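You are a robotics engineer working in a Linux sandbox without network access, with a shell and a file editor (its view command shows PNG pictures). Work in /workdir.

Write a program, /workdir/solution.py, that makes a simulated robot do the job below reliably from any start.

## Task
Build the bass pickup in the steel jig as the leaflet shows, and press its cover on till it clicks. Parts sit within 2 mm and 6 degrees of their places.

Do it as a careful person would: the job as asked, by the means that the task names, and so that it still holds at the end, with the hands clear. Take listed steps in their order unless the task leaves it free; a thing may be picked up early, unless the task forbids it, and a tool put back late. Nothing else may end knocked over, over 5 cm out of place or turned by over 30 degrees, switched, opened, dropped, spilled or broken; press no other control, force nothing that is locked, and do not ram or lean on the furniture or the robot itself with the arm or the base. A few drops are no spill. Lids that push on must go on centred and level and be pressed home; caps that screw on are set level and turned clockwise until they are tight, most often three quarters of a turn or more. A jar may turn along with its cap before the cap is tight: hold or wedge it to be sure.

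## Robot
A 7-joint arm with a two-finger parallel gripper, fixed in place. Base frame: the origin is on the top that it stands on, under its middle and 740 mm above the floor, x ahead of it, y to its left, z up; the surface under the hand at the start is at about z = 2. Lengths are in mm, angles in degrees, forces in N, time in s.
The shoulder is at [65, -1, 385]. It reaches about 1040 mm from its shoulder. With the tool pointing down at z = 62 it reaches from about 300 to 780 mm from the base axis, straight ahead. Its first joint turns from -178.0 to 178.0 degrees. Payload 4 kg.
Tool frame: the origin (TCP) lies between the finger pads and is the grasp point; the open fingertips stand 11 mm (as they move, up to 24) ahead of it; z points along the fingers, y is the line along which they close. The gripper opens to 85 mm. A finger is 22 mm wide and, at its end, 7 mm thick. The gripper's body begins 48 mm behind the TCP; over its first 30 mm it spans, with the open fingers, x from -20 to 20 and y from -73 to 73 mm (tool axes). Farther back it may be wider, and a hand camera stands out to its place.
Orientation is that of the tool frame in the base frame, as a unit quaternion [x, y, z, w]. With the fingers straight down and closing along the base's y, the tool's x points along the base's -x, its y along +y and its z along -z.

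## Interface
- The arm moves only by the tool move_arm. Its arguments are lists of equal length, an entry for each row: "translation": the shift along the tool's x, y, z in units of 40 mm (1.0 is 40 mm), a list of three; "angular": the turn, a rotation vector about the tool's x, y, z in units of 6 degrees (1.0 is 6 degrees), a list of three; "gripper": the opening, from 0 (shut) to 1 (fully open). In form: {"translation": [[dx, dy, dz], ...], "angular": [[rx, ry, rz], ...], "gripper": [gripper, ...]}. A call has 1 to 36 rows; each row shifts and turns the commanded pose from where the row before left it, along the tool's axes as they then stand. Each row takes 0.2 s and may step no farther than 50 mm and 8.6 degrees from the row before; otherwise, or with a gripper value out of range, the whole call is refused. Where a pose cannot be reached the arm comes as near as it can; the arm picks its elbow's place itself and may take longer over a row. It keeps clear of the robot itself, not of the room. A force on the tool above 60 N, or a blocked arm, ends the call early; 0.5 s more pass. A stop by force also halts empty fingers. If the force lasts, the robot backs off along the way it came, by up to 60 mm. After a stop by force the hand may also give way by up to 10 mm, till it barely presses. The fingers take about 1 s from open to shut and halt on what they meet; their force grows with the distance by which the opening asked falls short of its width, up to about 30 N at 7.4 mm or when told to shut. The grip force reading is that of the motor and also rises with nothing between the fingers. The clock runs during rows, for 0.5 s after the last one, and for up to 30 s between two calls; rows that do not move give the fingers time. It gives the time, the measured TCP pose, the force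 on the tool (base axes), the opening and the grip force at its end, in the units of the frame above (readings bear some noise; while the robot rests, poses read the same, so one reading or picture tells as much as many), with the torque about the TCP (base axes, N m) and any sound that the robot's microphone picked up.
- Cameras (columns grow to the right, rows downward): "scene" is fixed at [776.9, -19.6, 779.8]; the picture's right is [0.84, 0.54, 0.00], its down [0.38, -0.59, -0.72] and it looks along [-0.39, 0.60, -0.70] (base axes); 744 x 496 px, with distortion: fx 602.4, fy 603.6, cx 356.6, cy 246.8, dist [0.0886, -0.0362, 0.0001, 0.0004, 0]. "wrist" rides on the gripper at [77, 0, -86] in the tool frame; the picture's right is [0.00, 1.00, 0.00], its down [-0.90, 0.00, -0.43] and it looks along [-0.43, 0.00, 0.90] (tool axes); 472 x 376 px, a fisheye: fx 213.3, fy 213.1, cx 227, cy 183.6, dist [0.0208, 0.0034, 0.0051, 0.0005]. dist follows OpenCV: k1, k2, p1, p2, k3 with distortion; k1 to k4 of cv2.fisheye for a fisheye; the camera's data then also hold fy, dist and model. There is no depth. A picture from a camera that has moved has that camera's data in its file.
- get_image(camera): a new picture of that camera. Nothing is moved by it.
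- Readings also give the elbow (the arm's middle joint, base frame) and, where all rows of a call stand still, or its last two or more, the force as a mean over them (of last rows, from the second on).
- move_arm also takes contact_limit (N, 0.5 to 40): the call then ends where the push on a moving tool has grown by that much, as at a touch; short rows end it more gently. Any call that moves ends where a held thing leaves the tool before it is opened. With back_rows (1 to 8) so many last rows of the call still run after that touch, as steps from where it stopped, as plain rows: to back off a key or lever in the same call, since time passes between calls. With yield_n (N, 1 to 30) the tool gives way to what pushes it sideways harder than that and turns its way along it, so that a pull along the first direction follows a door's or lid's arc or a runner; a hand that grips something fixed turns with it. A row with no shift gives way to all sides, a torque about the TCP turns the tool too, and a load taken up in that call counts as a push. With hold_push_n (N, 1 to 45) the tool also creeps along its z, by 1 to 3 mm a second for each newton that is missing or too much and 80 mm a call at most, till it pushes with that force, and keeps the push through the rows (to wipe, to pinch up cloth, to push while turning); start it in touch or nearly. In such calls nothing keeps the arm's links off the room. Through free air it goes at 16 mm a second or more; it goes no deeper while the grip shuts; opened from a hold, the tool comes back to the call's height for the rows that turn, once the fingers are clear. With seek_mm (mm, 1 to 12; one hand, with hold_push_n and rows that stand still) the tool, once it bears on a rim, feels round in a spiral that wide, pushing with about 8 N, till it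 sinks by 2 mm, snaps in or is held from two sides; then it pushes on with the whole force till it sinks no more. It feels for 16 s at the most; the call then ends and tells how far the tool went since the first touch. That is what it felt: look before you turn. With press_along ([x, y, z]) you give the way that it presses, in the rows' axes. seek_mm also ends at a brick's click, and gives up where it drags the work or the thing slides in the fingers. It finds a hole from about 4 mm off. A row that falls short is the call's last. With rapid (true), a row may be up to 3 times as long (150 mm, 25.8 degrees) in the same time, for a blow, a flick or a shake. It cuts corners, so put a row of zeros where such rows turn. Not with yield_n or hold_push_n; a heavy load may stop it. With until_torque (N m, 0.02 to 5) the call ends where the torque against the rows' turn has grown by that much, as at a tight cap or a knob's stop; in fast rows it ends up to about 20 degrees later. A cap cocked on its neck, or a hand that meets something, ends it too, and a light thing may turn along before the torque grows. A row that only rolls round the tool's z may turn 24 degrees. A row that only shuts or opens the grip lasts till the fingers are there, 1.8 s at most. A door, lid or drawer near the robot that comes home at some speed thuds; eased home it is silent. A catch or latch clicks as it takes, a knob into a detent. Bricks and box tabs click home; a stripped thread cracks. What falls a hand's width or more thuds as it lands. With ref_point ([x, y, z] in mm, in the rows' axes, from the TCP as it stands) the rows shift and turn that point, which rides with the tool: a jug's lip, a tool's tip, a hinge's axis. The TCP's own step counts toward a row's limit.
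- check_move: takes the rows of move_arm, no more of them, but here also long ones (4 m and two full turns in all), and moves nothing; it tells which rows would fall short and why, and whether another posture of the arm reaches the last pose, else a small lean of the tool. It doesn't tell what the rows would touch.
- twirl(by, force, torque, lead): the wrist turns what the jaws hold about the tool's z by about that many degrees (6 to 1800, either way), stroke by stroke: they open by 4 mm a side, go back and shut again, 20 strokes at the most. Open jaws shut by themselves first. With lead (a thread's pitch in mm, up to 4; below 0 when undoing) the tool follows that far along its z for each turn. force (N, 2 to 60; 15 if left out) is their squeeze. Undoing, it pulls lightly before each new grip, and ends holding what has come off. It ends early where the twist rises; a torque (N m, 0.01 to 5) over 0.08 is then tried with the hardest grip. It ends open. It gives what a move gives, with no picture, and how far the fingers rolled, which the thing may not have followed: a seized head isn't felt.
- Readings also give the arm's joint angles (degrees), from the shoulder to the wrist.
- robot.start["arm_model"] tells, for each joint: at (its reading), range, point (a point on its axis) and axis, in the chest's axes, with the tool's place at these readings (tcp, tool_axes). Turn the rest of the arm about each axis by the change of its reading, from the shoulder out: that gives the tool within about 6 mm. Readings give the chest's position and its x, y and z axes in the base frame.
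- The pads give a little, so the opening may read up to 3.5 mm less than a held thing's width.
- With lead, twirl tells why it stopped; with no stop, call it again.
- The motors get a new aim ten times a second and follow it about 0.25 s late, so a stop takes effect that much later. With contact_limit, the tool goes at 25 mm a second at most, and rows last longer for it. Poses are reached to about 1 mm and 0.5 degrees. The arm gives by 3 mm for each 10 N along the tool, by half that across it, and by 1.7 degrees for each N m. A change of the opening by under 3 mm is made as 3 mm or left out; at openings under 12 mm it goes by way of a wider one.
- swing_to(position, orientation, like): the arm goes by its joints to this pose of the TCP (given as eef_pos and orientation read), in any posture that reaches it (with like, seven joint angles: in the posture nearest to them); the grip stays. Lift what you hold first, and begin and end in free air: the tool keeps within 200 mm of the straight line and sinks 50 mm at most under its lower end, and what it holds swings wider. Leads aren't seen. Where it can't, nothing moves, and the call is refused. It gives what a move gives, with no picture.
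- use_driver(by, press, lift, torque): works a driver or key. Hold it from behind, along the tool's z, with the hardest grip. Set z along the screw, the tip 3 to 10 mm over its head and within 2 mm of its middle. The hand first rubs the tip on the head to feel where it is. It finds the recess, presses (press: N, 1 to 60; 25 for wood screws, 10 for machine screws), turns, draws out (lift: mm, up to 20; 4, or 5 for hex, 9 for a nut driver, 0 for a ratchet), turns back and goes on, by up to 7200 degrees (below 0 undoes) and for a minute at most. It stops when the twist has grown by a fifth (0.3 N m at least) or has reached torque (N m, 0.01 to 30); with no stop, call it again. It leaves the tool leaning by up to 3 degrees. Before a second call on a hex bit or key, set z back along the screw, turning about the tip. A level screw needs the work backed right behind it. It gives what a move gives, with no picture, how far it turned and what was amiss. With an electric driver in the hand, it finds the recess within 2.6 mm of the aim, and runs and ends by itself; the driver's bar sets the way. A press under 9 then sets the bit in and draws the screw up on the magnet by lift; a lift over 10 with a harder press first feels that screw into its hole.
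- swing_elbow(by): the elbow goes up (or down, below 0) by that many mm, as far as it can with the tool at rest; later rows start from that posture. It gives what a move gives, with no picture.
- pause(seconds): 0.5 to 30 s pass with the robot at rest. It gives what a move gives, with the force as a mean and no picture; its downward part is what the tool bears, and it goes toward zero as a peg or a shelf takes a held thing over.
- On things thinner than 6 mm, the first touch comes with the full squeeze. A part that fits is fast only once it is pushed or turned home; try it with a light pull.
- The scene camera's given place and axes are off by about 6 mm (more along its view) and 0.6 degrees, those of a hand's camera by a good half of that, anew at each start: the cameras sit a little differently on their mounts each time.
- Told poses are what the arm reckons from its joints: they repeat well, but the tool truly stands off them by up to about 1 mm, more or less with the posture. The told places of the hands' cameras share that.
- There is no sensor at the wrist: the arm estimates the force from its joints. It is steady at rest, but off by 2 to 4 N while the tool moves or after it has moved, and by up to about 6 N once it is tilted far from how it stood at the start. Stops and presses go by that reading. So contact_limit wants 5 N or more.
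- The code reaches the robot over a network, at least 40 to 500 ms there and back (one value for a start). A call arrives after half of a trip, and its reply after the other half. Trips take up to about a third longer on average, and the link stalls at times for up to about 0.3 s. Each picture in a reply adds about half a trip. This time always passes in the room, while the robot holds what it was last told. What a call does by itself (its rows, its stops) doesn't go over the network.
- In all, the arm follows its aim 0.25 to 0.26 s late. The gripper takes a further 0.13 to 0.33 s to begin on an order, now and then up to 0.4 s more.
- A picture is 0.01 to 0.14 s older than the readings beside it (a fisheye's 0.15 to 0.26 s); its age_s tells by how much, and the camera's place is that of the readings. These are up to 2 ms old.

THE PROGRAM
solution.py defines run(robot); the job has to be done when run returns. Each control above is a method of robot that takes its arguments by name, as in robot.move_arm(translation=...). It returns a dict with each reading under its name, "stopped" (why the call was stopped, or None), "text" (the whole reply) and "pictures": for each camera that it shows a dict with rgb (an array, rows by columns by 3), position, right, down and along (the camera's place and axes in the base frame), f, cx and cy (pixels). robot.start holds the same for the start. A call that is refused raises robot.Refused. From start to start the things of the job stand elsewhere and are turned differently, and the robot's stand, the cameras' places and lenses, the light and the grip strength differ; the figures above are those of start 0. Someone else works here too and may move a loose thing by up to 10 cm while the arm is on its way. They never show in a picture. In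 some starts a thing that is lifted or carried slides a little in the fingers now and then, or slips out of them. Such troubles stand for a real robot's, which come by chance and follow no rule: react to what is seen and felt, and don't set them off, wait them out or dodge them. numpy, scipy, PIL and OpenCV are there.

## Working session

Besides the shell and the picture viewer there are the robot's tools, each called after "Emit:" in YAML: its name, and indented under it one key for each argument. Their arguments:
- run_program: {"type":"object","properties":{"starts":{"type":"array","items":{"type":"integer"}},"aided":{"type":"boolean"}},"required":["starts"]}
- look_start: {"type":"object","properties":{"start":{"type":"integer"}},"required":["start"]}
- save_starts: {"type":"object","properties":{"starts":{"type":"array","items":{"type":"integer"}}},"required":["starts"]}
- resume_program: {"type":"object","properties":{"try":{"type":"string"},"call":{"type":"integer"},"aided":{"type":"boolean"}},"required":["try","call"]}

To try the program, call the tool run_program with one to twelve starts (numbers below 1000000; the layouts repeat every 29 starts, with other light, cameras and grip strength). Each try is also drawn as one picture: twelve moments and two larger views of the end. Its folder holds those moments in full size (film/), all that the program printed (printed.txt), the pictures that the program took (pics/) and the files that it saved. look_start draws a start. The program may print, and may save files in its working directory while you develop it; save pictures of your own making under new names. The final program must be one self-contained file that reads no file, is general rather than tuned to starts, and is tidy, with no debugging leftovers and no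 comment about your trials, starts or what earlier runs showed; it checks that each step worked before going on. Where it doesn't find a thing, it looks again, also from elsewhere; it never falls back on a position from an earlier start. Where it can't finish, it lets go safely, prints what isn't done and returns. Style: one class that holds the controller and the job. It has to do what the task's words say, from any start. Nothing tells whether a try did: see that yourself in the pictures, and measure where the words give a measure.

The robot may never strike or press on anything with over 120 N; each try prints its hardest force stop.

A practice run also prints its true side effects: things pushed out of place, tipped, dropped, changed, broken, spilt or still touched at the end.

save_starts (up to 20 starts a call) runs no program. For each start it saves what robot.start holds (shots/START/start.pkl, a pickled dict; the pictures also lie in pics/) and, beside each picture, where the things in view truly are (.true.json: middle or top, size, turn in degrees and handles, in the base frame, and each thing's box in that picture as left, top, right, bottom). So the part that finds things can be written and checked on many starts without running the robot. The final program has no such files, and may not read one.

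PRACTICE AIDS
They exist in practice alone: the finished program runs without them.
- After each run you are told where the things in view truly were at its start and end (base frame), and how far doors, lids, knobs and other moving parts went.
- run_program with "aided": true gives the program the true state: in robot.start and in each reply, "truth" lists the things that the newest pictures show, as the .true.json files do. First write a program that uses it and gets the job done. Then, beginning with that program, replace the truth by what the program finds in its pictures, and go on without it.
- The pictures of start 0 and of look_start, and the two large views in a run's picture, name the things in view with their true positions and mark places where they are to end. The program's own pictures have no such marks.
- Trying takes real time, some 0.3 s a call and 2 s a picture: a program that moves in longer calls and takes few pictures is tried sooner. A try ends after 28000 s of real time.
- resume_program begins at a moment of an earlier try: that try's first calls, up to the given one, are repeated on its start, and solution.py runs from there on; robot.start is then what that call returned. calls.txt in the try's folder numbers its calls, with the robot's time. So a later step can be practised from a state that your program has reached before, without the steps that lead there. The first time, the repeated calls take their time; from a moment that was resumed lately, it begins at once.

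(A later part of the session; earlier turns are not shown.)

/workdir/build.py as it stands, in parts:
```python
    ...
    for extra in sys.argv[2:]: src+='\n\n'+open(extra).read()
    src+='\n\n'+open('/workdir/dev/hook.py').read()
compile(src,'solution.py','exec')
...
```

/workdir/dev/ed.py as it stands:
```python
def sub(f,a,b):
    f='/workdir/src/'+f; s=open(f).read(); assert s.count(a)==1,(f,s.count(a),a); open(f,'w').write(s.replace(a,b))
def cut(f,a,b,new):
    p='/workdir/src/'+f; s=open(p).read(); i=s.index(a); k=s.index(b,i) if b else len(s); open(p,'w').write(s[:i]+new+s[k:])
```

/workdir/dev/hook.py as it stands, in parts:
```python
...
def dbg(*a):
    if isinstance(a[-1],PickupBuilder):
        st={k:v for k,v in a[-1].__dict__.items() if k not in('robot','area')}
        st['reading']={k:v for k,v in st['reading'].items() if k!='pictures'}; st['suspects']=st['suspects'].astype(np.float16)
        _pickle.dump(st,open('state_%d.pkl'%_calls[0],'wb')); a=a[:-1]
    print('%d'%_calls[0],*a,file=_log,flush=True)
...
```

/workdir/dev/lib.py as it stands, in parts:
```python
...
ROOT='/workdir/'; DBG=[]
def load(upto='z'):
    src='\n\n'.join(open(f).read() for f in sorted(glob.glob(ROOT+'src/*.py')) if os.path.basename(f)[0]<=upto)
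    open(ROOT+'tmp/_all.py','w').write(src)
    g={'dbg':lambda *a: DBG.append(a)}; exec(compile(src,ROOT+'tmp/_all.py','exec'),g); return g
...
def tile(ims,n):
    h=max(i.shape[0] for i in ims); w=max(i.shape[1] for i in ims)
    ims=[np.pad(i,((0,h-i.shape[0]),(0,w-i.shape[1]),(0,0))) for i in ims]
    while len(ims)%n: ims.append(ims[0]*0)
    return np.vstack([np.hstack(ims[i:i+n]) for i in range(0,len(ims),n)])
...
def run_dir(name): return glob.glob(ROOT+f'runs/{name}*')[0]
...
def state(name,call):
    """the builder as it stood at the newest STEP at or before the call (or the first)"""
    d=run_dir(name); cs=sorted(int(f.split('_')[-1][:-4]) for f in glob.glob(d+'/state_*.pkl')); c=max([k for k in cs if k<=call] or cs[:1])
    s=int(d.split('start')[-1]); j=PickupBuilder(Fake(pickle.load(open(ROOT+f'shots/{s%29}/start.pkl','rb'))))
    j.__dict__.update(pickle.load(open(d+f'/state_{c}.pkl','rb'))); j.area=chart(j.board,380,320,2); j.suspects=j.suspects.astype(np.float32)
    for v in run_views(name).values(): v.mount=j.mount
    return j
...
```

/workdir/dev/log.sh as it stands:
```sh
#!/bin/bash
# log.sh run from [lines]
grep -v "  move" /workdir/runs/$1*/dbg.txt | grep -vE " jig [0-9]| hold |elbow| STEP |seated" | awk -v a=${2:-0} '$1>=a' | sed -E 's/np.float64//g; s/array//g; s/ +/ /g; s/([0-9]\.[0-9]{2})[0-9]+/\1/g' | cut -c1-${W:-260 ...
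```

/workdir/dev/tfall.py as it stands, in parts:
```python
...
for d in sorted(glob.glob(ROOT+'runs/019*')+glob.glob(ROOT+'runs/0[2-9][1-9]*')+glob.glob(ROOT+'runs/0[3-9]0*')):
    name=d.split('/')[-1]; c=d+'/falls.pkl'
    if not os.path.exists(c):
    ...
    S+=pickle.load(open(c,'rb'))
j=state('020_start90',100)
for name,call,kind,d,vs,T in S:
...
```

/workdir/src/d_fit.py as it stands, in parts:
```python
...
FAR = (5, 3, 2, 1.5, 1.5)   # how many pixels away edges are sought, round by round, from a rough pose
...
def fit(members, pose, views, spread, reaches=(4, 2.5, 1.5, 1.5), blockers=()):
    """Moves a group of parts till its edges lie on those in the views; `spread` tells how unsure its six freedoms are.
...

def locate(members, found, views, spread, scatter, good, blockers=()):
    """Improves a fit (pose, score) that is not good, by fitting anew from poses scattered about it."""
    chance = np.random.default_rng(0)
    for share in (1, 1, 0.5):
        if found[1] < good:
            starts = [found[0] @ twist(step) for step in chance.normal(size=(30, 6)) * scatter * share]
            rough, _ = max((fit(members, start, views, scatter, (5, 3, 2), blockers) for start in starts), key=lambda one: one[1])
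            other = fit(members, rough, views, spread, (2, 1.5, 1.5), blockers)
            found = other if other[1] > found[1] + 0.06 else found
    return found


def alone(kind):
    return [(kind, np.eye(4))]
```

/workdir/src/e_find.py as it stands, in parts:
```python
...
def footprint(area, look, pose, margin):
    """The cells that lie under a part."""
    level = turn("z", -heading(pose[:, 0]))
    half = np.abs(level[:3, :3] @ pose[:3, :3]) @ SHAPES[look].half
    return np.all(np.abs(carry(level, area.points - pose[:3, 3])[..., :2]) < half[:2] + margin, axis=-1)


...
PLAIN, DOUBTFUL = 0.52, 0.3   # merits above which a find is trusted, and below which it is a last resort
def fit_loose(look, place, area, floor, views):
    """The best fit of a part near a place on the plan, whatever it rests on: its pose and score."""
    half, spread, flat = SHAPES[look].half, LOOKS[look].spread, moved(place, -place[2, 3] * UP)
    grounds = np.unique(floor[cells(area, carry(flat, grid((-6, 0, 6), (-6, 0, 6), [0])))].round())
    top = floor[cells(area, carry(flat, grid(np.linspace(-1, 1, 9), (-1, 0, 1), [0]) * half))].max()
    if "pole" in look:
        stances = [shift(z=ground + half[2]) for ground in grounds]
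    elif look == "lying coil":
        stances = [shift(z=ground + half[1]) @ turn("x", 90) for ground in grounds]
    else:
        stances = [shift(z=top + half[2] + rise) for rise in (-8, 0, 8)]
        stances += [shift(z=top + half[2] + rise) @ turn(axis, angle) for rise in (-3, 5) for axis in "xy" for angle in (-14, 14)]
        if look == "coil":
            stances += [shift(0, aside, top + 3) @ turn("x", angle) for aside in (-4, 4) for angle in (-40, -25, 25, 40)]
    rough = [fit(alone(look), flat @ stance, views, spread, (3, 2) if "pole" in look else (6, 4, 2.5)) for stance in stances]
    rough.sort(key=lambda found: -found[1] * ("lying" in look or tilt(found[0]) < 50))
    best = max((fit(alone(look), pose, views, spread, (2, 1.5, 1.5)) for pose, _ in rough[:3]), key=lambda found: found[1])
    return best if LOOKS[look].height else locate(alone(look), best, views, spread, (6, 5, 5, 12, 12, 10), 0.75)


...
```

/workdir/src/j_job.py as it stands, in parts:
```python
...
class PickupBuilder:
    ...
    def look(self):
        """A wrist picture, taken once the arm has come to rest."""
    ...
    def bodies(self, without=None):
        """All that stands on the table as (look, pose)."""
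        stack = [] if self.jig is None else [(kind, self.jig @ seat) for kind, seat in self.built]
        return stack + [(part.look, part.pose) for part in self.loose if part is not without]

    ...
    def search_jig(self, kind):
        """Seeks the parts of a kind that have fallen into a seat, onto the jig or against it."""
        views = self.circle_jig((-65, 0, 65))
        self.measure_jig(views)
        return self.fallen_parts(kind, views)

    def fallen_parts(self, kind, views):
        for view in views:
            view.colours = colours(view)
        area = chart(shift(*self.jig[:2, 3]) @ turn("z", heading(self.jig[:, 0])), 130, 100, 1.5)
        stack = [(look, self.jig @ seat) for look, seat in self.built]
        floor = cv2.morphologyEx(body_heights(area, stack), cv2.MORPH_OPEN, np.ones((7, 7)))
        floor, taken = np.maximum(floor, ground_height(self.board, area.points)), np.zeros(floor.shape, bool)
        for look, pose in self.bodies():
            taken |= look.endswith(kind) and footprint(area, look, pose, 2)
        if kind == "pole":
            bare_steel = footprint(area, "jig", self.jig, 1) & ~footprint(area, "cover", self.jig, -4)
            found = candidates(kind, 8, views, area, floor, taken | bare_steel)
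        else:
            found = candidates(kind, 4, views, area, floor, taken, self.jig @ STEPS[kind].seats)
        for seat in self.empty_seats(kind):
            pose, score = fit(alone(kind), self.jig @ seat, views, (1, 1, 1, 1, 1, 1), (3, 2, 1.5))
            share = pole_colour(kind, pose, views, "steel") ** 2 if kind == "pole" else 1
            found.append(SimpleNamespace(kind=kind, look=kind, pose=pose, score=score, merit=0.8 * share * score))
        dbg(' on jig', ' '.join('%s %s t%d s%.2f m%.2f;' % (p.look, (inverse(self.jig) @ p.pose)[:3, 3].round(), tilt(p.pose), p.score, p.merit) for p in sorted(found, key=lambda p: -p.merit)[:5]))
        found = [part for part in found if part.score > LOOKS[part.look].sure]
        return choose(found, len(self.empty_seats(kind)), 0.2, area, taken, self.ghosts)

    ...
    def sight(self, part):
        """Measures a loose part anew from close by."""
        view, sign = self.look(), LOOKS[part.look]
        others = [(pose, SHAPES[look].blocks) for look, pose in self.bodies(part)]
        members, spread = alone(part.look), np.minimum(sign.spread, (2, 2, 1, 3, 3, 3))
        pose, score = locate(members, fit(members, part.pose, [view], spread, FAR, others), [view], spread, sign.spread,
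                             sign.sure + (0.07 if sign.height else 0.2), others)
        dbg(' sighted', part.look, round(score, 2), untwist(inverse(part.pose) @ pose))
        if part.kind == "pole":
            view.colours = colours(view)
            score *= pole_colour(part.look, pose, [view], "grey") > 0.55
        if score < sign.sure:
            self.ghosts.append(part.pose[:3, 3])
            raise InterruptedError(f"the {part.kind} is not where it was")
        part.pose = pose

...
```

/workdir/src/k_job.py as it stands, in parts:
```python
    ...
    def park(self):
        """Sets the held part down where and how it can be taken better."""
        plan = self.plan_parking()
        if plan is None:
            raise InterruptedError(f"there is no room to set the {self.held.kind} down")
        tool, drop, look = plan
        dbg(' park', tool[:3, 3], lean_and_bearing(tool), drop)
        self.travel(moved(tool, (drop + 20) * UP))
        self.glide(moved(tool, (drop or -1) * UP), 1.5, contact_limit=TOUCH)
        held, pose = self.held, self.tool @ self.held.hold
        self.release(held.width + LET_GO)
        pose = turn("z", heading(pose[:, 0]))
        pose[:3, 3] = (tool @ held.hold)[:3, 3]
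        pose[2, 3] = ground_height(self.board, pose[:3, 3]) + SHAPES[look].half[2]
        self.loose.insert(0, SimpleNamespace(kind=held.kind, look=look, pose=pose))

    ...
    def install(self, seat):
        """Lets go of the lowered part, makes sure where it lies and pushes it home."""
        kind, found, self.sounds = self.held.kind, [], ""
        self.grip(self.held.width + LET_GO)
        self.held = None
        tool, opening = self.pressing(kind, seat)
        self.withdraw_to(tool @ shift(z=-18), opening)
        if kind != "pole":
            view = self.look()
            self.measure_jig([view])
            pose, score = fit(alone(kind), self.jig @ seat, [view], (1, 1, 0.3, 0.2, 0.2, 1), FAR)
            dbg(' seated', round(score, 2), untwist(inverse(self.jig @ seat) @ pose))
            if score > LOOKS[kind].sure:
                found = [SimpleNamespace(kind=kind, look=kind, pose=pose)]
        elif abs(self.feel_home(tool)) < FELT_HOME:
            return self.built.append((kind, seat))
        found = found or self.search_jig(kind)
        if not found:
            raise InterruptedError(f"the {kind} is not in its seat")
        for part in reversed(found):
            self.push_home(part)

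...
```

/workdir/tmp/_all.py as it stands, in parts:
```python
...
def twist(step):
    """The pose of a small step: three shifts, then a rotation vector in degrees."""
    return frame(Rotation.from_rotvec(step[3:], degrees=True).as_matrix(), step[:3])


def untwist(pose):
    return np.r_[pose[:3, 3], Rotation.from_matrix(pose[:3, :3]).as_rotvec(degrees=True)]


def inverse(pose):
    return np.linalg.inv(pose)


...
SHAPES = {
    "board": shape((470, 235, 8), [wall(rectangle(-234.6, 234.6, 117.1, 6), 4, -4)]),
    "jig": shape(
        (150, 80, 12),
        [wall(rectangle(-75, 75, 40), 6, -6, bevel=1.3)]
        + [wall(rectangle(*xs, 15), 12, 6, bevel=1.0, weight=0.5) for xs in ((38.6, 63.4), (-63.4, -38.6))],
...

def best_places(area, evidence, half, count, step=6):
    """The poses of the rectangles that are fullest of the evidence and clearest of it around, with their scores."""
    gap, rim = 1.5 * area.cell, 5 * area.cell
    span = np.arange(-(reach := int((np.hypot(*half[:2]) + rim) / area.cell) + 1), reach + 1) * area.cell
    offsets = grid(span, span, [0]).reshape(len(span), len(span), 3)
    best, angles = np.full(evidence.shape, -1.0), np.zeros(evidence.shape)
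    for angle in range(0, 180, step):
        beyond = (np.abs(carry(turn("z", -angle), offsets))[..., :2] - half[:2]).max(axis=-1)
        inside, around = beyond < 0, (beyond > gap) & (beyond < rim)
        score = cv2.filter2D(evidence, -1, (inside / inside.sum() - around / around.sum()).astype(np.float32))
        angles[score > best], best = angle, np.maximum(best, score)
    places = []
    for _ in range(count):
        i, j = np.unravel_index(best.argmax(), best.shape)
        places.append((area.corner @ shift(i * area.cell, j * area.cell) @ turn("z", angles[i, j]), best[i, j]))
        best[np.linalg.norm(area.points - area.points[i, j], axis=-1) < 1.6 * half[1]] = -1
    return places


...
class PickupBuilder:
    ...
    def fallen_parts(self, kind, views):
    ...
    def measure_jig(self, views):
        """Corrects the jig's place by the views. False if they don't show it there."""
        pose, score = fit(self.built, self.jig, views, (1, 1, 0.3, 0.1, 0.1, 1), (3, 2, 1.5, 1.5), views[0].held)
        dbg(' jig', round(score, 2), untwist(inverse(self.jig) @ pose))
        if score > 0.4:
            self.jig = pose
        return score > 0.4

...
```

View /workdir/tmp/a.png

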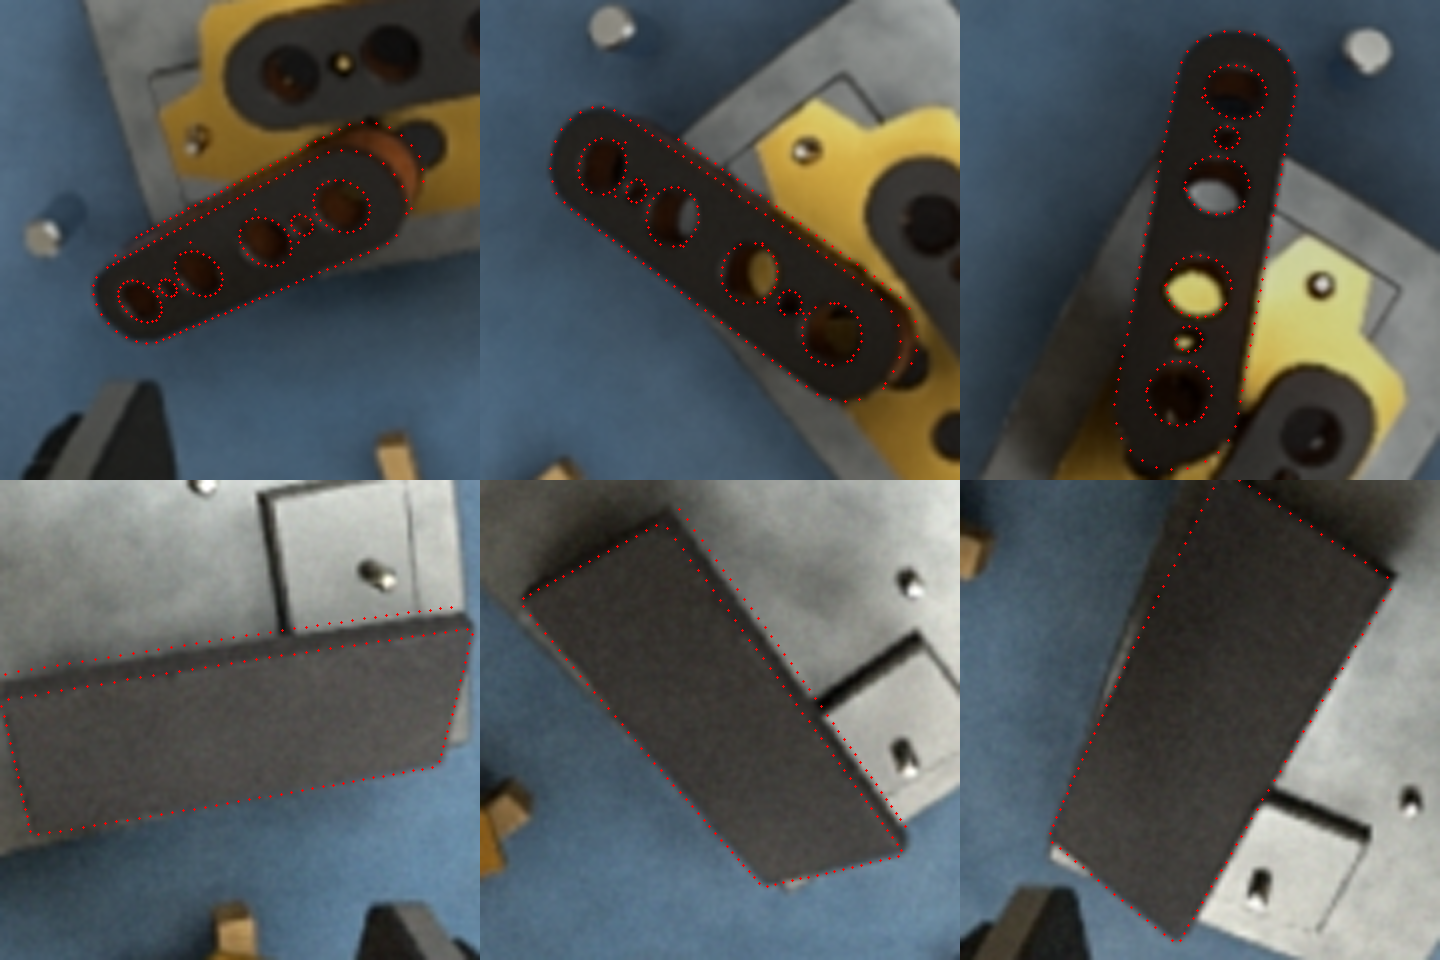

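```bash
cd /workdir/dev; cat > /tmp/v.py <<'E'
import sys; sys.path.insert(0,'/workdir/dev')
from lib import *
import lib
np.set_printoptions(precision=1,suppress=True,linewidth=200)
j=state('020_start90',100); ims=[]; G=best_places.__globals__; bp=best_places
def spy(area,ev,half,count,step=6):
    r=bp(area,ev,half,count,step); ims.append(cv2.resize(np.uint8(np.clip((ev+.3)*255,0,255)),None,fx=3,fy=3)[...,None].repeat(3,2))
    print([(untwist(inverse(j.jig)@p)[[0,1,5]],round(float(m),2)) for p,m in r]); return r
G['best_places']=spy
for nm,cl in (('021_start96',186),('021_start99',131)):
    name,call,kind,d,vs,T=[s for s in pickle.load(open(run_dir(nm)+'/falls.pkl','rb')) if s[1]==cl][0]
    j.__dict__.update(d); j.measure_jig(vs); j.loose=[]; j.ghosts=[]; DBG.clear(); j.fallen_parts(kind,vs); print(DBG)
cv2.imwrite(ROOT+'tmp/a.png',tile(ims,3))
E
python /tmp/v.py
```

```text
[(array([41.1, 18.4, 12. ]), 0.6), (array([24.6, 15.4,  6. ]), 0.5), (array([57.6, 21.4, 18. ]), 0.45), (array([ 8.1, 12.4,  6. ]), 0.43)]
[(array([48.6, 21.4, 24. ]), 0.25), (array([57.6, 24.4, 24. ]), 0.21), (array([  3.6, -31.1,   0. ]), 0.21), (array([ -5.4, -31.1,   0. ]), 0.21)]
[(' on jig', 'coil [  0. -11.  21.] t1 s0.88 m0.53; coil [32. 16. 25.] t12 s0.50 m0.30; coil [ 3. 12. 19.] t13 s0.36 m0.22; coil [53. 29. 20.] t71 s0.48 m0.22; coil [ 0. 11. 18.] t1 s0.26 m0.21;')]
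[(array([86. , 93.5, 90. ]), 0.6), (array([-26.5,  18.5, 174. ]), 0.58), (array([-10. ,  99.5,  90. ]), 0.54), (array([ 0.5, 18.5,  0. ]), 0.47)]
[(' on jig', 'magnet [-30.  21.  11.] t11 s0.60 m0.35; magnet [ 86. 101. -33.] t10 s0.54 m0.32; magnet [ 0. -0. 11.] t2 s0.33 m0.26; magnet [-1. 19. 12.] t8 s0.47 m0.22; magnet [ 2. -0. 11.] t10 s0.35 m0.21;')]
```

View /workdir/tmp/a.png

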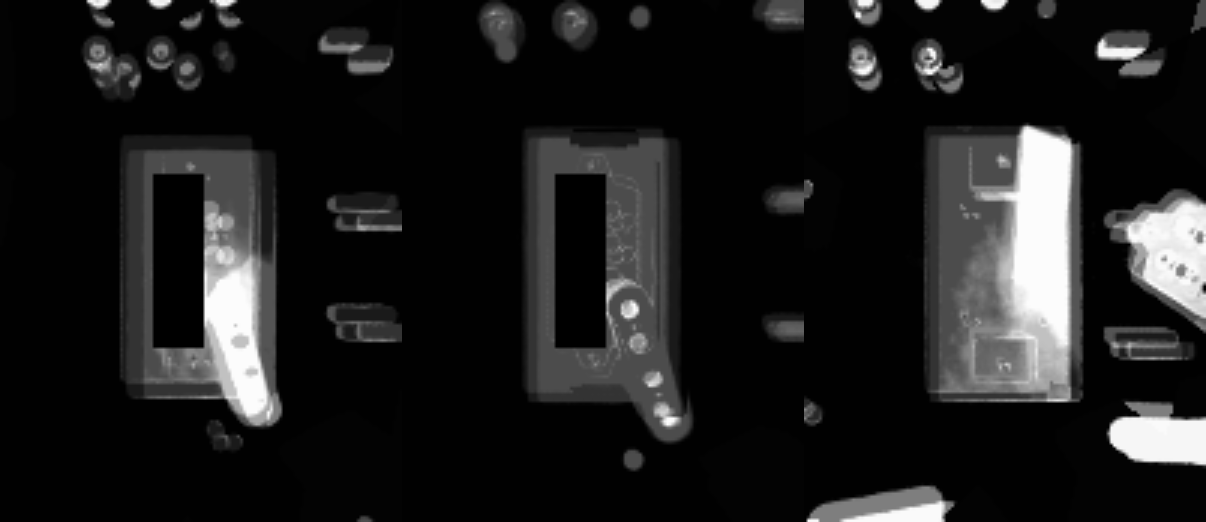

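```bash
cd /workdir; python - <<'E'
import glob,re
import numpy as np
n=0
for f in sorted(glob.glob('/workdir/runs/01[5-7]*/dbg.txt')+glob.glob('/workdir/runs/02*/dbg.txt')):
    for l in open(f):
        m=re.match(r'(\d+)\s+sighted (\w+) (\S+) \[(.*)\]',l)
        if m and m[2]!='pole' and m[2]!='lying':
            v=np.array(m[4].split(),float); n+=1
            if np.abs(v[:3]).max()>2.5 or np.abs(v[3:]).max()>5 or float(m[3])<0.72: print(f.split('/')[-2],l.strip())
print(n)
E
```

```text
016_start71 161  sighted plate 0.47 [-0.24  1.01 -1.98  8.09  1.85 -1.12]
016_start74 71  sighted plate 0.53 [ -0.88   1.93  -0.83 -13.4   -1.38  -0.5 ]
016_start74 73  sighted plate 0.48 [ 1.2  -0.85 -1.29 12.27 -1.09  1.03]
016_start74 88  sighted plate 0.46 [-2.05  2.53 -0.39  0.88  7.18 -4.08]
016_start74 103  sighted plate 0.54 [  0.91   0.9   -1.88 -14.98  -2.65  -0.43]
016_start74 105  sighted plate 0.53 [ 1.23 -0.4  -2.4  12.96 -0.52  0.97]
016_start74 107  sighted plate 0.53 [ -1.27   0.34  -0.82 -12.19  -0.67  -1.14]
016_start74 123  sighted plate 0.48 [-1.74  1.79 -0.13  0.65  8.46 -3.99]
016_start74 151  sighted plate 0.55 [-2.73  3.7   5.9   3.52 11.87 -4.21]
016_start75 46  sighted coil 0.79 [-0.05  1.28  1.31  5.53  0.65 -0.25]
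016_start79 46  sighted coil 0.64 [-3.91 -1.04 -2.65  1.34  5.12 -0.76]
017_start76 75  sighted coil 0.79 [ 3.43  0.03  1.86  0.46 -1.46 -1.9 ]
017_start79 46  sighted coil 0.66 [-3.49 -0.93 -2.14 -0.29  2.12 -0.52]
021_start102 63  sighted coil 0.68 [-1.22  0.75  0.83 -0.43 -0.09 -0.15]
021_start102 129  sighted coil 0.84 [-0.4   4.43  1.27  1.11 -0.9  -0.4 ]
021_start99 67  sighted magnet 0.77 [-2.96  1.4  -9.68 -5.24  2.64  1.51]
021_start99 98  sighted magnet 0.88 [ 0.45 -0.5   0.21 -5.05  1.54 -1.67]
021_start99 252  sighted magnet 0.87 [-2.68 -0.18  0.54  3.53  0.62 -0.16]
129
```

```bash
cd /workdir/dev; python - <<'E'
from ed import *
cut('d_fit.py','def locate(','def alone(','''def locate(members, first, views, spread, scatter, good, blockers=()):
    """Improves a fit (pose, score) that is not good from poses scattered about it; far ones have to be clearly better."""
    def worth(found):
        return found[1] - 0.01 * np.sum((untwist(inverse(first[0]) @ found[0]) / scatter) ** 2)

    best, chance = first, np.random.default_rng(0)
    for share in (1, 1, 0.5):
        if best[1] < good:
            starts = [best[0] @ twist(step) for step in chance.normal(size=(30, 6)) * scatter * share]
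            rough, _ = max((fit(members, start, views, scatter, (5, 3, 2), blockers) for start in starts), key=worth)
            other = fit(members, rough, views, spread, (2, 1.5, 1.5), blockers)
            best = other if worth(other) > worth(best) + 0.02 else best
    return best


''')
sub('e_find.py','(6, 5, 5, 12, 12, 10), 0.75)','(14, 5, 5, 12, 12, 10), 0.7)')
cut('j_job.py','''        members, spread = alone(part.look)''','''        dbg(' sighted''','''        spread, scatter = (np.minimum(sign.spread, most) for most in ((2, 2, 1, 3, 3, 3), (6, 6, 2, 12, 12, 12)))
        first = fit(alone(part.look), part.pose, [view], spread, FAR, others)
        pose, score = locate(alone(part.look), first, [view], spread, scatter, sign.sure + (0.07 if sign.height else 0.2), others)
''')
sub('j_job.py','''        for look, pose in self.bodies():
            taken |= look.endswith(kind) and footprint(area, look, pose, 2)
''','''        for look, pose in [body for body in stack if body[0] == kind] + [(part.look, part.pose) for part in self.loose if part.merit > PLAIN]:
            taken |= footprint(area, look, pose, 2)
''')
sub('j_job.py','''        return self.fallen_parts(kind, views)
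''','''        found = self.fallen_parts(kind, views)
        for part in found:
            self.loose = [other for other in self.loose if other.merit > PLAIN or other.kind != kind
                          or np.linalg.norm((other.pose - part.pose)[:3, 3]) > SHAPES[part.look].half.max()]
        return found
''')
sub('k_job.py','''SimpleNamespace(kind=held.kind, look=look, pose=pose))''','''SimpleNamespace(kind=held.kind, look=look, pose=pose, merit=1))''')
sub('k_job.py','''[SimpleNamespace(kind=kind, look=kind, pose=pose)]''','''[SimpleNamespace(kind=kind, look=kind, pose=pose, merit=score)]''')
E
python tfall.py; cd ..; W=220 dev/log.sh 021_start99 95 8 | tail -4;  sed -n '/^98  grasp/,/^103 /p;/^215  grasp/,/^221 /p' runs/021_start99/dbg.txt | cut -c1-200; cd dev; python vcalls.py 021_start99 98 168 179 215 -z 2 -n 4 -b 136,110,336,330
```

```text
019 61 83 plate  | true [37. 50.  9.] t19: err [ 0. -1. -1.] t18 s0.84 m0.44 2.4s
019 62 88 plate  | true [-31. -25.  17.] t20: err [-0.  1.  1.] t19 s0.86 m0.49 4.0s
021 102 114 coil  4.9s
021 102 166 coil  | true [  1. -11.  21.] t0: err [ 0. -0. -0.] t0 s0.81 m0.65 4.3s
021 95 63 magnet  | true [2. 1. 9.] t0: err [-0.  1.  1.] t1 s0.65 m0.52 3.4s
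021 96 186 coil  | true [49. 23. 20.] t13: err [0. 0. 2.] t13 s0.74 m0.44 7.5s
021 99 64 magnet  | true [-34.  22.  14.] t19: err [-0. -1. -1.] t18 s0.73 m0.45 3.9s
021 99 131 magnet  | true [-28.  21.  14.] t21: err [ 0. -1.  1.] t20 s0.65 m0.38 4.5s
021 99 249 magnet  | true [-49. -74.  -2.] t0: err [-1.  1.  2.] t1 s0.70 m0.45 4.2s
021 99 321 plate  | true [ 3. 80. 10.] t4: err [-0. -1. -2.] t4 s0.83 m0.44 5.2s
021 99 378 coil  | true [100. 109.   1.] t0: err [-1.  0. -2.] t2 s0.73 m0.55 | true [  0. -12.  22.] t0: err [-0. -1. -1.] t0 s0.79 m0.63 6.2s
122 survey plate 292,522,12 t9 0.68; cover 287,718,15 t8 0.75; coil 490,673,16 t1 0.79; coil 311,617,15 t2 0.74; pole 554,541,11 t0 0.65; pole 397,385,19 t1 0.65; pole 525,598,19 t0 0.64; pole 282,408,11 t2 0.64; pole 55
131 on jig magnet [-28. 21. 11.] t11 s0.60 m0.35; magnet [ 0. -0. 11.] t2 s0.33 m0.26; magnet [ 2. 0. 11.] t9 s0.36 m0.22; magnet [-1. 20. 11.] t7 s0.45 m0.21; magnet [ 91. 107. -23.] t15 s0.35 m0.21;
131 SETBACK there is no room to grasp the magnet
150 survey plate 292,522,12 t10 0.67; cover 288,718,16 t8 0.75; coil 490,674,16 t0 0.74; coil 311,618,15 t1 0.69; pole 282,408,10 t3 0.65; pole 527,479,20 t1 0.62; pole 396,385,19 t2 0.61; pole 558,283,10 t0 0.60; pole 5
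98  grasp [ -6.7    1.71 -23.23   4.     5.     0.17] 45.0 58
99   move 4 [393.77 477.83  63.04] [-0.49 -0.68  0.31 -0.16 -0.33  0.18] [57 56 -3 85 20 32 18] 169.4 45.2 [0.2, 2.2, 1.1]   
100   move 6 [396.12 478.02  50.26] [ 0.76  0.08  0.4  -0.02  0.16  0.22] [57 58 -3 85 20 30 18] 171.2 45.2 [-0.3, 1.4, 0.9]   
101   move 1 [396.14 478.25  50.15] [  2.95   5.86 -11.41  -0.26   0.37  -0.15] [56 57 -3 84 20 31 19] 173.0 12.8 [1.8, 0.2, 16.5]   
102   move 1 [396.14 478.25  50.15] [  5.17   5.75 -19.31   0.31   0.52  -0.62] [55 56 -4 84 20 33 20] 176.0 45.2 [-0.1, 3.2, 1.6]   
103   move 6 [389.5  479.12  95.54] [-1.2  -2.06  5.74 -0.25 -0.18  0.  ] [57 53 -4 86 20 34 19] 177.8 45.2 [1.2, 1.2, -2.2]   
215  grasp [-13.91   1.73 -24.46   3.98  14.99   0.52] 38.0 97
216   move 4 [493.85 456.13  51.14] [ 0.28 -0.24  0.04  0.06 -0.23 -0.1 ] [ 31  64 -15  72  -2  38  55] 365.4 38.0 [0.9, 1.3, -1.7]   
217   move 6 [492.75 456.1   38.19] [ 0.13 -0.09  0.66  0.05 -0.39 -0.01] [ 31  66 -15  72  -2  37  56] 367.2 38.0 [1.1, 1.1, 0.2]   
218   move 1 [492.7  456.19  38.01] [ 1.67  1.34 -3.08 -0.2   0.45 -0.15] [ 30  65 -16  72  -2  36  56] 368.9 0.0 [-0.3, 0.2, 1.2]  stopped in row 1: the held thing left the tool; the commande 
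219   move 1 [492.7  456.19  38.01] [ 1.71  1.36 -2.86 -0.22  0.14  0.02] [ 30  65 -15  72  -2  37  56] 369.8 0.0 [1.7, 1.5, 4.1]   
220   move 1 [493.18 456.46  38.94] [ 1.14  0.8  -2.52 -0.13  0.25 -0.15] [ 30  65 -15  72  -2  37  56] 371.6 38.0 [-0.3, 1.3, 0.7]   
221   move 5 [496.81 456.7   79.6 ] [-0.57 -0.83  2.1   0.28 -0.38  0.22] [ 30  62 -15  71  -2  41  54] 373.2 38.0 [1.1, 1.5, -0.4]   
```

View /workdir/tmp/a.png

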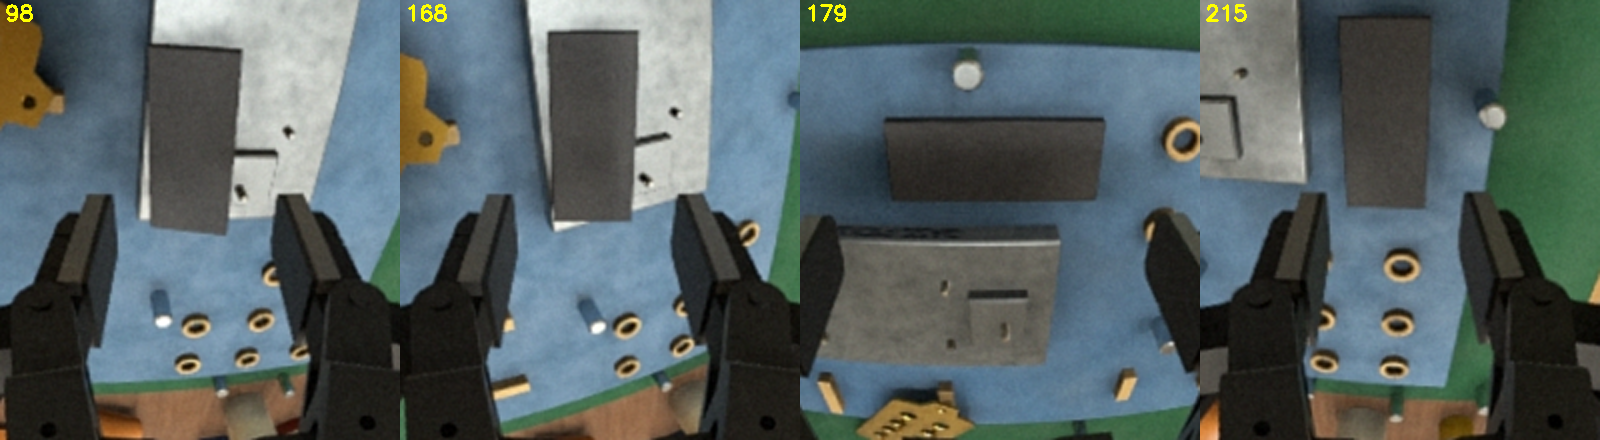

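```bash
cd /workdir && ls && wc -l src/*.py && ls runs | tail -20 && cat build.py && cat src/a_head.py src/b_shapes.py
```

```text
build.py
dev
pics
runs
shots
solution.py
src
start0
tmp
   89 src/a_head.py
  136 src/b_shapes.py
   86 src/c_vision.py
   93 src/d_fit.py
  196 src/e_find.py
  162 src/f_plan.py
  405 src/j_job.py
  237 src/k_job.py
 1404 total
017_start74
017_start76
017_start79
018_start76
019_start61
019_start62
019_start63
019_start64
019_start66
019_start67
020_start90
020_start91
020_start92
020_start93
021_start101
021_start102
021_start95
021_start96
021_start97
021_start99
import glob,sys,re
mode=sys.argv[1] if len(sys.argv)>1 else 'dev'
src=''.join(('\n' if open(f).read().startswith(' ') else '\n\n')+open(f).read() for f in sorted(glob.glob('/workdir/src/*.py'))).lstrip()
if mode=='final':
    src=''.join(l for l in src.splitlines(True) if not re.match(r'\s*dbg\(',l))
else:
    for extra in sys.argv[2:]: src+='\n\n'+open(extra).read()
    src+='\n\n'+open('/workdir/dev/hook.py').read()
compile(src,'solution.py','exec')
open('/workdir/solution.py','w').write(src); print(mode,len(src.splitlines()),'lines')
"""Builds the bass pickup in its jig: magnet, base plate, two coils, eight pole pieces, cover.

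Lengths are in mm and angles in degrees. Poses are 4x4 matrices. A part's frame lies in the middle
of its body, x along its length and z through its faces (along the axis of a pole piece).
"""
import contextlib
import itertools
from types import SimpleNamespace

import cv2
import numpy as np
from scipy.spatial.transform import Rotation

UP = np.array([0.0, 0.0, 1.0])
BOARD_MIDDLE_Z = 6.0


# ---------------------------------------------------------------- poses

def frame(axes=np.eye(3), place=(0, 0, 0)):
    """A pose, or a stack of poses, from its axes and its place."""
    pose = np.tile(np.eye(4), (*np.broadcast_shapes(np.shape(axes)[:-2], np.shape(place)[:-1]), 1, 1))
    pose[..., :3, :3], pose[..., :3, 3] = axes, place
    return pose


def shift(x=0.0, y=0.0, z=0.0):
    return frame(place=(x, y, z))


def turn(axis, degrees):
    return frame(Rotation.from_rotvec(np.multiply.outer(degrees, np.eye(3)["xyz".index(axis)]), degrees=True).as_matrix())


def twist(step):
    """The pose of a small step: three shifts, then a rotation vector in degrees."""
    return frame(Rotation.from_rotvec(step[3:], degrees=True).as_matrix(), step[:3])


def untwist(pose):
    return np.r_[pose[:3, 3], Rotation.from_matrix(pose[:3, :3]).as_rotvec(degrees=True)]


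def inverse(pose):
    return np.linalg.inv(pose)


def carry(pose, points):
    """Points taken through a pose, or through each of a stack of poses."""
    return np.asarray(points, float) @ np.swapaxes(pose[..., :3, :3], -1, -2) + (
        pose[..., None, :3, 3] if pose.ndim > 2 else pose[:3, 3])


def moved(pose, offset):
    return frame(place=offset) @ pose


def unit(vectors):
    return vectors / np.maximum(np.linalg.norm(vectors, axis=-1, keepdims=True), 1e-9)


def tilt(pose):
    """The angle between a pose's z and the vertical, whichever way up it is."""
    return np.degrees(np.arccos(min(abs(pose[2, 2]), 1.0)))


def apart(poses, other):
    """How far poses are from another one, with a degree of turn counting like a millimetre."""
    cosine = (np.sum(poses[..., :3, :3] * other[:3, :3], axis=(-1, -2)) - 1) / 2
    return np.hypot(np.linalg.norm((poses - other)[..., :3, 3], axis=-1), np.degrees(np.arccos(np.clip(cosine, -1, 1))))


def heading(vector):
    return np.degrees(np.arctan2(vector[..., 1], vector[..., 0]))


def wrap(angle):
    return (angle + 180) % 360 - 180


def hand_down(bearing):
    """The tool pointing down, with its camera on the side of that bearing."""
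    return turn("z", bearing) @ turn("x", 180)


def grid(*axes):
    return np.stack(np.meshgrid(*axes, indexing="ij"), axis=-1).reshape(-1, len(axes)).astype(float)


# ---------------------------------------------------------------- the parts and the hand

def polygon(corners, spacing=2.0):
    """Points with their outward normals along a counter-clockwise polygon."""
    corners, rows = np.array(corners, float), []
    for a, b in zip(corners, np.roll(corners, -1, axis=0)):
        length, way = np.linalg.norm(b - a), unit(b - a)
        rows += [[*(a + s * way), way[1], -way[0]]
                 for s in np.linspace(1.2, length - 1.2, max(2, int(length / spacing)))]
    return np.array(rows)


def rectangle(x0, x1, half_y, spacing=2.0):
    return polygon([(x1, -half_y), (x1, half_y), (x0, half_y), (x0, -half_y)], spacing)


def rounded(half_x, half_y, radius):
    rows = []
    for angle in np.radians(np.arange(7.5, 360, 15)):
        normal = np.array([np.cos(angle), np.sin(angle)])
        rows.append([*(np.sign(normal) * [half_x - radius, half_y - radius] + radius * normal), *normal])
    for side in (1, -1):
        rows += [[x, side * half_y, 0, side] for x in np.arange(1 - half_x + radius, half_x - radius, 2.0)]
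        rows += [[side * half_x, y, side, 0] for y in np.arange(1 - half_y + radius, half_y - radius, 2.0)]
    return np.array(rows)


def bore(x, y, radius):
    rows = rounded(radius, radius, radius)[::1 if radius > 4 else 2]
    return rows * [1, 1, -1, -1] + [x, y, 0, 0]


def wall(outline, top, bottom, bevel=0.0, hole=False, weight=1.0):
    """Rows of x, y, normal x, normal y, top, bottom, mirroring bevel, whether it is a hole, weight."""
    return np.c_[outline, np.tile([top, bottom, bevel, hole, weight], (len(outline), 1))]


def shape(size, walls, blocks=(), **facts):
    """A kind of part: its body's size, its edges, and the boxes (low corner, high corner) that fill it."""
    half = np.array(size) / 2
    return SimpleNamespace(half=half, walls=np.vstack(walls), blocks=np.array(blocks or [(-half, half)], float), **facts)


BORE_X, ROW_Y, PEG_X, PIN_X = (-28.5, -9.5, 9.5, 28.5), 10.8, 19.0, 54.0
BORES = list(itertools.product(BORE_X, (-ROW_Y, ROW_Y)))
PLATE_CORNER = [(61, 7), (50, 11), (47, 23), (44, 26)]
PLATE_SIDE = PLATE_CORNER + [(-x, y) for x, y in PLATE_CORNER[::-1]]

SHAPES = {
    "board": shape((470, 235, 8), [wall(rectangle(-234.6, 234.6, 117.1, 6), 4, -4)]),
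    "jig": shape(
        (150, 80, 12),
        [wall(rectangle(-75, 75, 40), 6, -6, bevel=1.3)]
        + [wall(rectangle(*xs, 15), 12, 6, bevel=1.0, weight=0.5) for xs in ((38.6, 63.4), (-63.4, -38.6))],
        [((-75, -40, -6), (75, 40, 6)), ((38.6, -15, 6), (63.4, 15, 12)), ((-63.4, -15, 6), (-38.6, 15, 12))]
        + [((x - 2, -2, 12), (x + 2, 2, 20)) for x in (-PIN_X, PIN_X)]
        + [((x - 2, y - 2, 6), (x + 2, y + 2, 12)) for x in (-30, 30) for y in (-18.6, 18.6)]),
    "magnet": shape((76, 32, 6), [wall(rectangle(-38, 38, 16), 3, -3)]),
    "plate": shape(
        (122, 52, 2.5),
        [wall(polygon(PLATE_SIDE + [(-x, -y) for x, y in PLATE_SIDE]), 1.25, -1.25)]
        + [wall(bore(x, y, 5.5), 1.25, -1.25, hole=True) for x, y in BORES]
        + [wall(bore(x, 0, 2.6), 1.25, -1.25, hole=True) for x in (-PIN_X, PIN_X)],
        [((-49, -26, -1.25), (49, 26, 1.25)), ((-61, -10, -1.25), (61, 10, 1.25))]
        + [((x - 1.5, y - 1.5, 1.25), (x + 1.5, y + 1.5, 10.5)) for x in (-PEG_X, PEG_X) for y in (-ROW_Y, ROW_Y)]),
    "coil": shape(
        (82.8, 20.8, 13),
        [wall(rounded(41.4, 10.4, 10.4), 6.5, -6.5)]
        + [wall(bore(x, 0, 5.5), 6.5, -6.5, hole=True) for x in BORE_X]
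        + [wall(bore(x, 0, 2.2), 6.5, -6.5, hole=True) for x in (-PEG_X, PEG_X)]),
    "lying coil": shape((82.8, 20.8, 13), [wall(rounded(41.2, 10.2, 10.2), 5.3, -5.3)]),
    "pole": shape((9.5, 9.5, 20), [wall(rounded(4.75, 4.75, 4.75), 10, -10, bevel=0.6)]),
    "lying pole": shape((20, 9.5, 9.5), [wall(rectangle(-9.6, 9.6, 3.4, 1.0), 1.7, 1.7)]),
    "cover": shape(
        (89.8, 48.6, 16),
        [wall(rounded(44.9, 24.4, 6.6), 8, -8)] + [wall(bore(x, y, 5.0), 8, 6.5, hole=True) for x, y in BORES]),
}


def contour(kind, eye, focal):
    """The edges of a part that face an eye (in the part's frame): points, tangents and weights."""
    x, y, nx, ny, top, bottom, bevel, hole, weight = SHAPES[kind].walls.T
    side = 1.0 if eye[2] >= 0 else -1.0
    if side < 0:
        top, bottom = bottom, top
    out, over = (eye[0] - x) * nx + (eye[1] - y) * ny, (eye[2] - top) * side
    distance = np.sqrt((eye[0] - x) ** 2 + (eye[1] - y) ** 2 + over ** 2)
    facing = out / np.maximum(np.hypot(out, over), 1e-6)
    span = focal * np.abs(top - bottom) * facing / distance
    clear = weight * np.where((bevel > 0) & (np.abs(facing) < 0.12), 0.25, 1.0)
    layers = [(bevel, top, clear * ((span <= 0) & (over > 0))),
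              (0, (top + bottom) / 2, 0.5 * clear * ((span > 0) & (span < 1.5) & ((over > 0) | (hole == 0)))),
              (0, top - side * bevel, np.where(span < 3, 0.2, 0.5) * clear * ((span >= 1.5) & ((over > 0) | (hole == 0)))),
              (0, bottom, 0.3 * weight * ((span >= 3) & (hole == 0)))]
    points = np.vstack([np.c_[x - inset * nx, y - inset * ny, z] for inset, z, _ in layers])
    tangents = np.tile(np.c_[-ny, nx, 0 * nx], (len(layers), 1))
    weights = np.concatenate([w for _, _, w in layers])
    if kind == "pole" and np.hypot(*eye[:2]) > 15:
        radius = SHAPES[kind].half[0]
        angles = np.arctan2(eye[1], eye[0]) + np.array([1, -1]) * np.arccos(radius / np.hypot(*eye[:2]))
        flanks = np.array([[radius * np.cos(a), radius * np.sin(a), z] for a in angles for z in range(-8, 9, 2)])
        points, tangents = np.vstack([points, flanks]), np.vstack([tangents, np.tile(UP, (len(flanks), 1))])
        weights = np.r_[weights, np.full(len(flanks), 0.6)]
    return points[weights > 0], tangents[weights > 0], weights[weights > 0]


FULL_OPENING = 85.0
MOUNT = shift(77, 0, -86) @ turn("y", -25.5) @ turn("z", 90)


def fingertip(opening):
    """How far the fingertips stand ahead of the TCP; they swing forward as they close."""
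    return 24.1 - 58.5 * (1 - np.sqrt(1 - ((opening / 2 - 5.5) / 58.5) ** 2))


def finger_blocks(opening):
    tip, gap = fingertip(opening), opening / 2
    right = np.array([((-11, gap, tip - 38), (11, gap + 7.5, tip)), ((-8, gap + 2, tip - 45), (8, gap + 14, tip - 5)),
                      ((-20, gap + 1, -100), (20, 75, tip - 33))])
    left = np.sort(right * [1, -1, 1], axis=1)
    return np.vstack([right, left, [((-20, -75, -100), (20, 75, -38))]])


def finger_contour(opening):
    """The edges of the finger pads that the wrist camera sees, in the tool's frame."""
    tip, gap = fingertip(opening), opening / 2
    rows = [[10, gap + y, tip - 1.8, 0, 1, 0] for y in np.arange(2, 6, 0.5)]
    rows += [[7.5, gap + y, tip - 7.0, 0, 1, 0] for y in np.arange(8.5, 11, 0.5)]
    if opening > 15:
        rows += [[11, gap + 6.6, tip - z, 0, 0, 1] for z in range(5, 34, 2)]
        rows += [[11, gap + 1.4, tip - z, 0, 0, 1] for z in range(8, 34, 3)]
        rows += [[-11, gap + 0.1, tip - z, 0, 0, 1] for z in range(7, 30, 2)]
        rows += [[x, gap + 0.1, tip + 0.4, 1, 0, 0] for x in range(-5, 7, 1)]
    rows = np.array(rows, float)
    rows = np.vstack([rows, rows * [1, -1, 1, 1, 1, 1]])
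    return rows[:, :3], rows[:, 3:], np.ones(len(rows))
```

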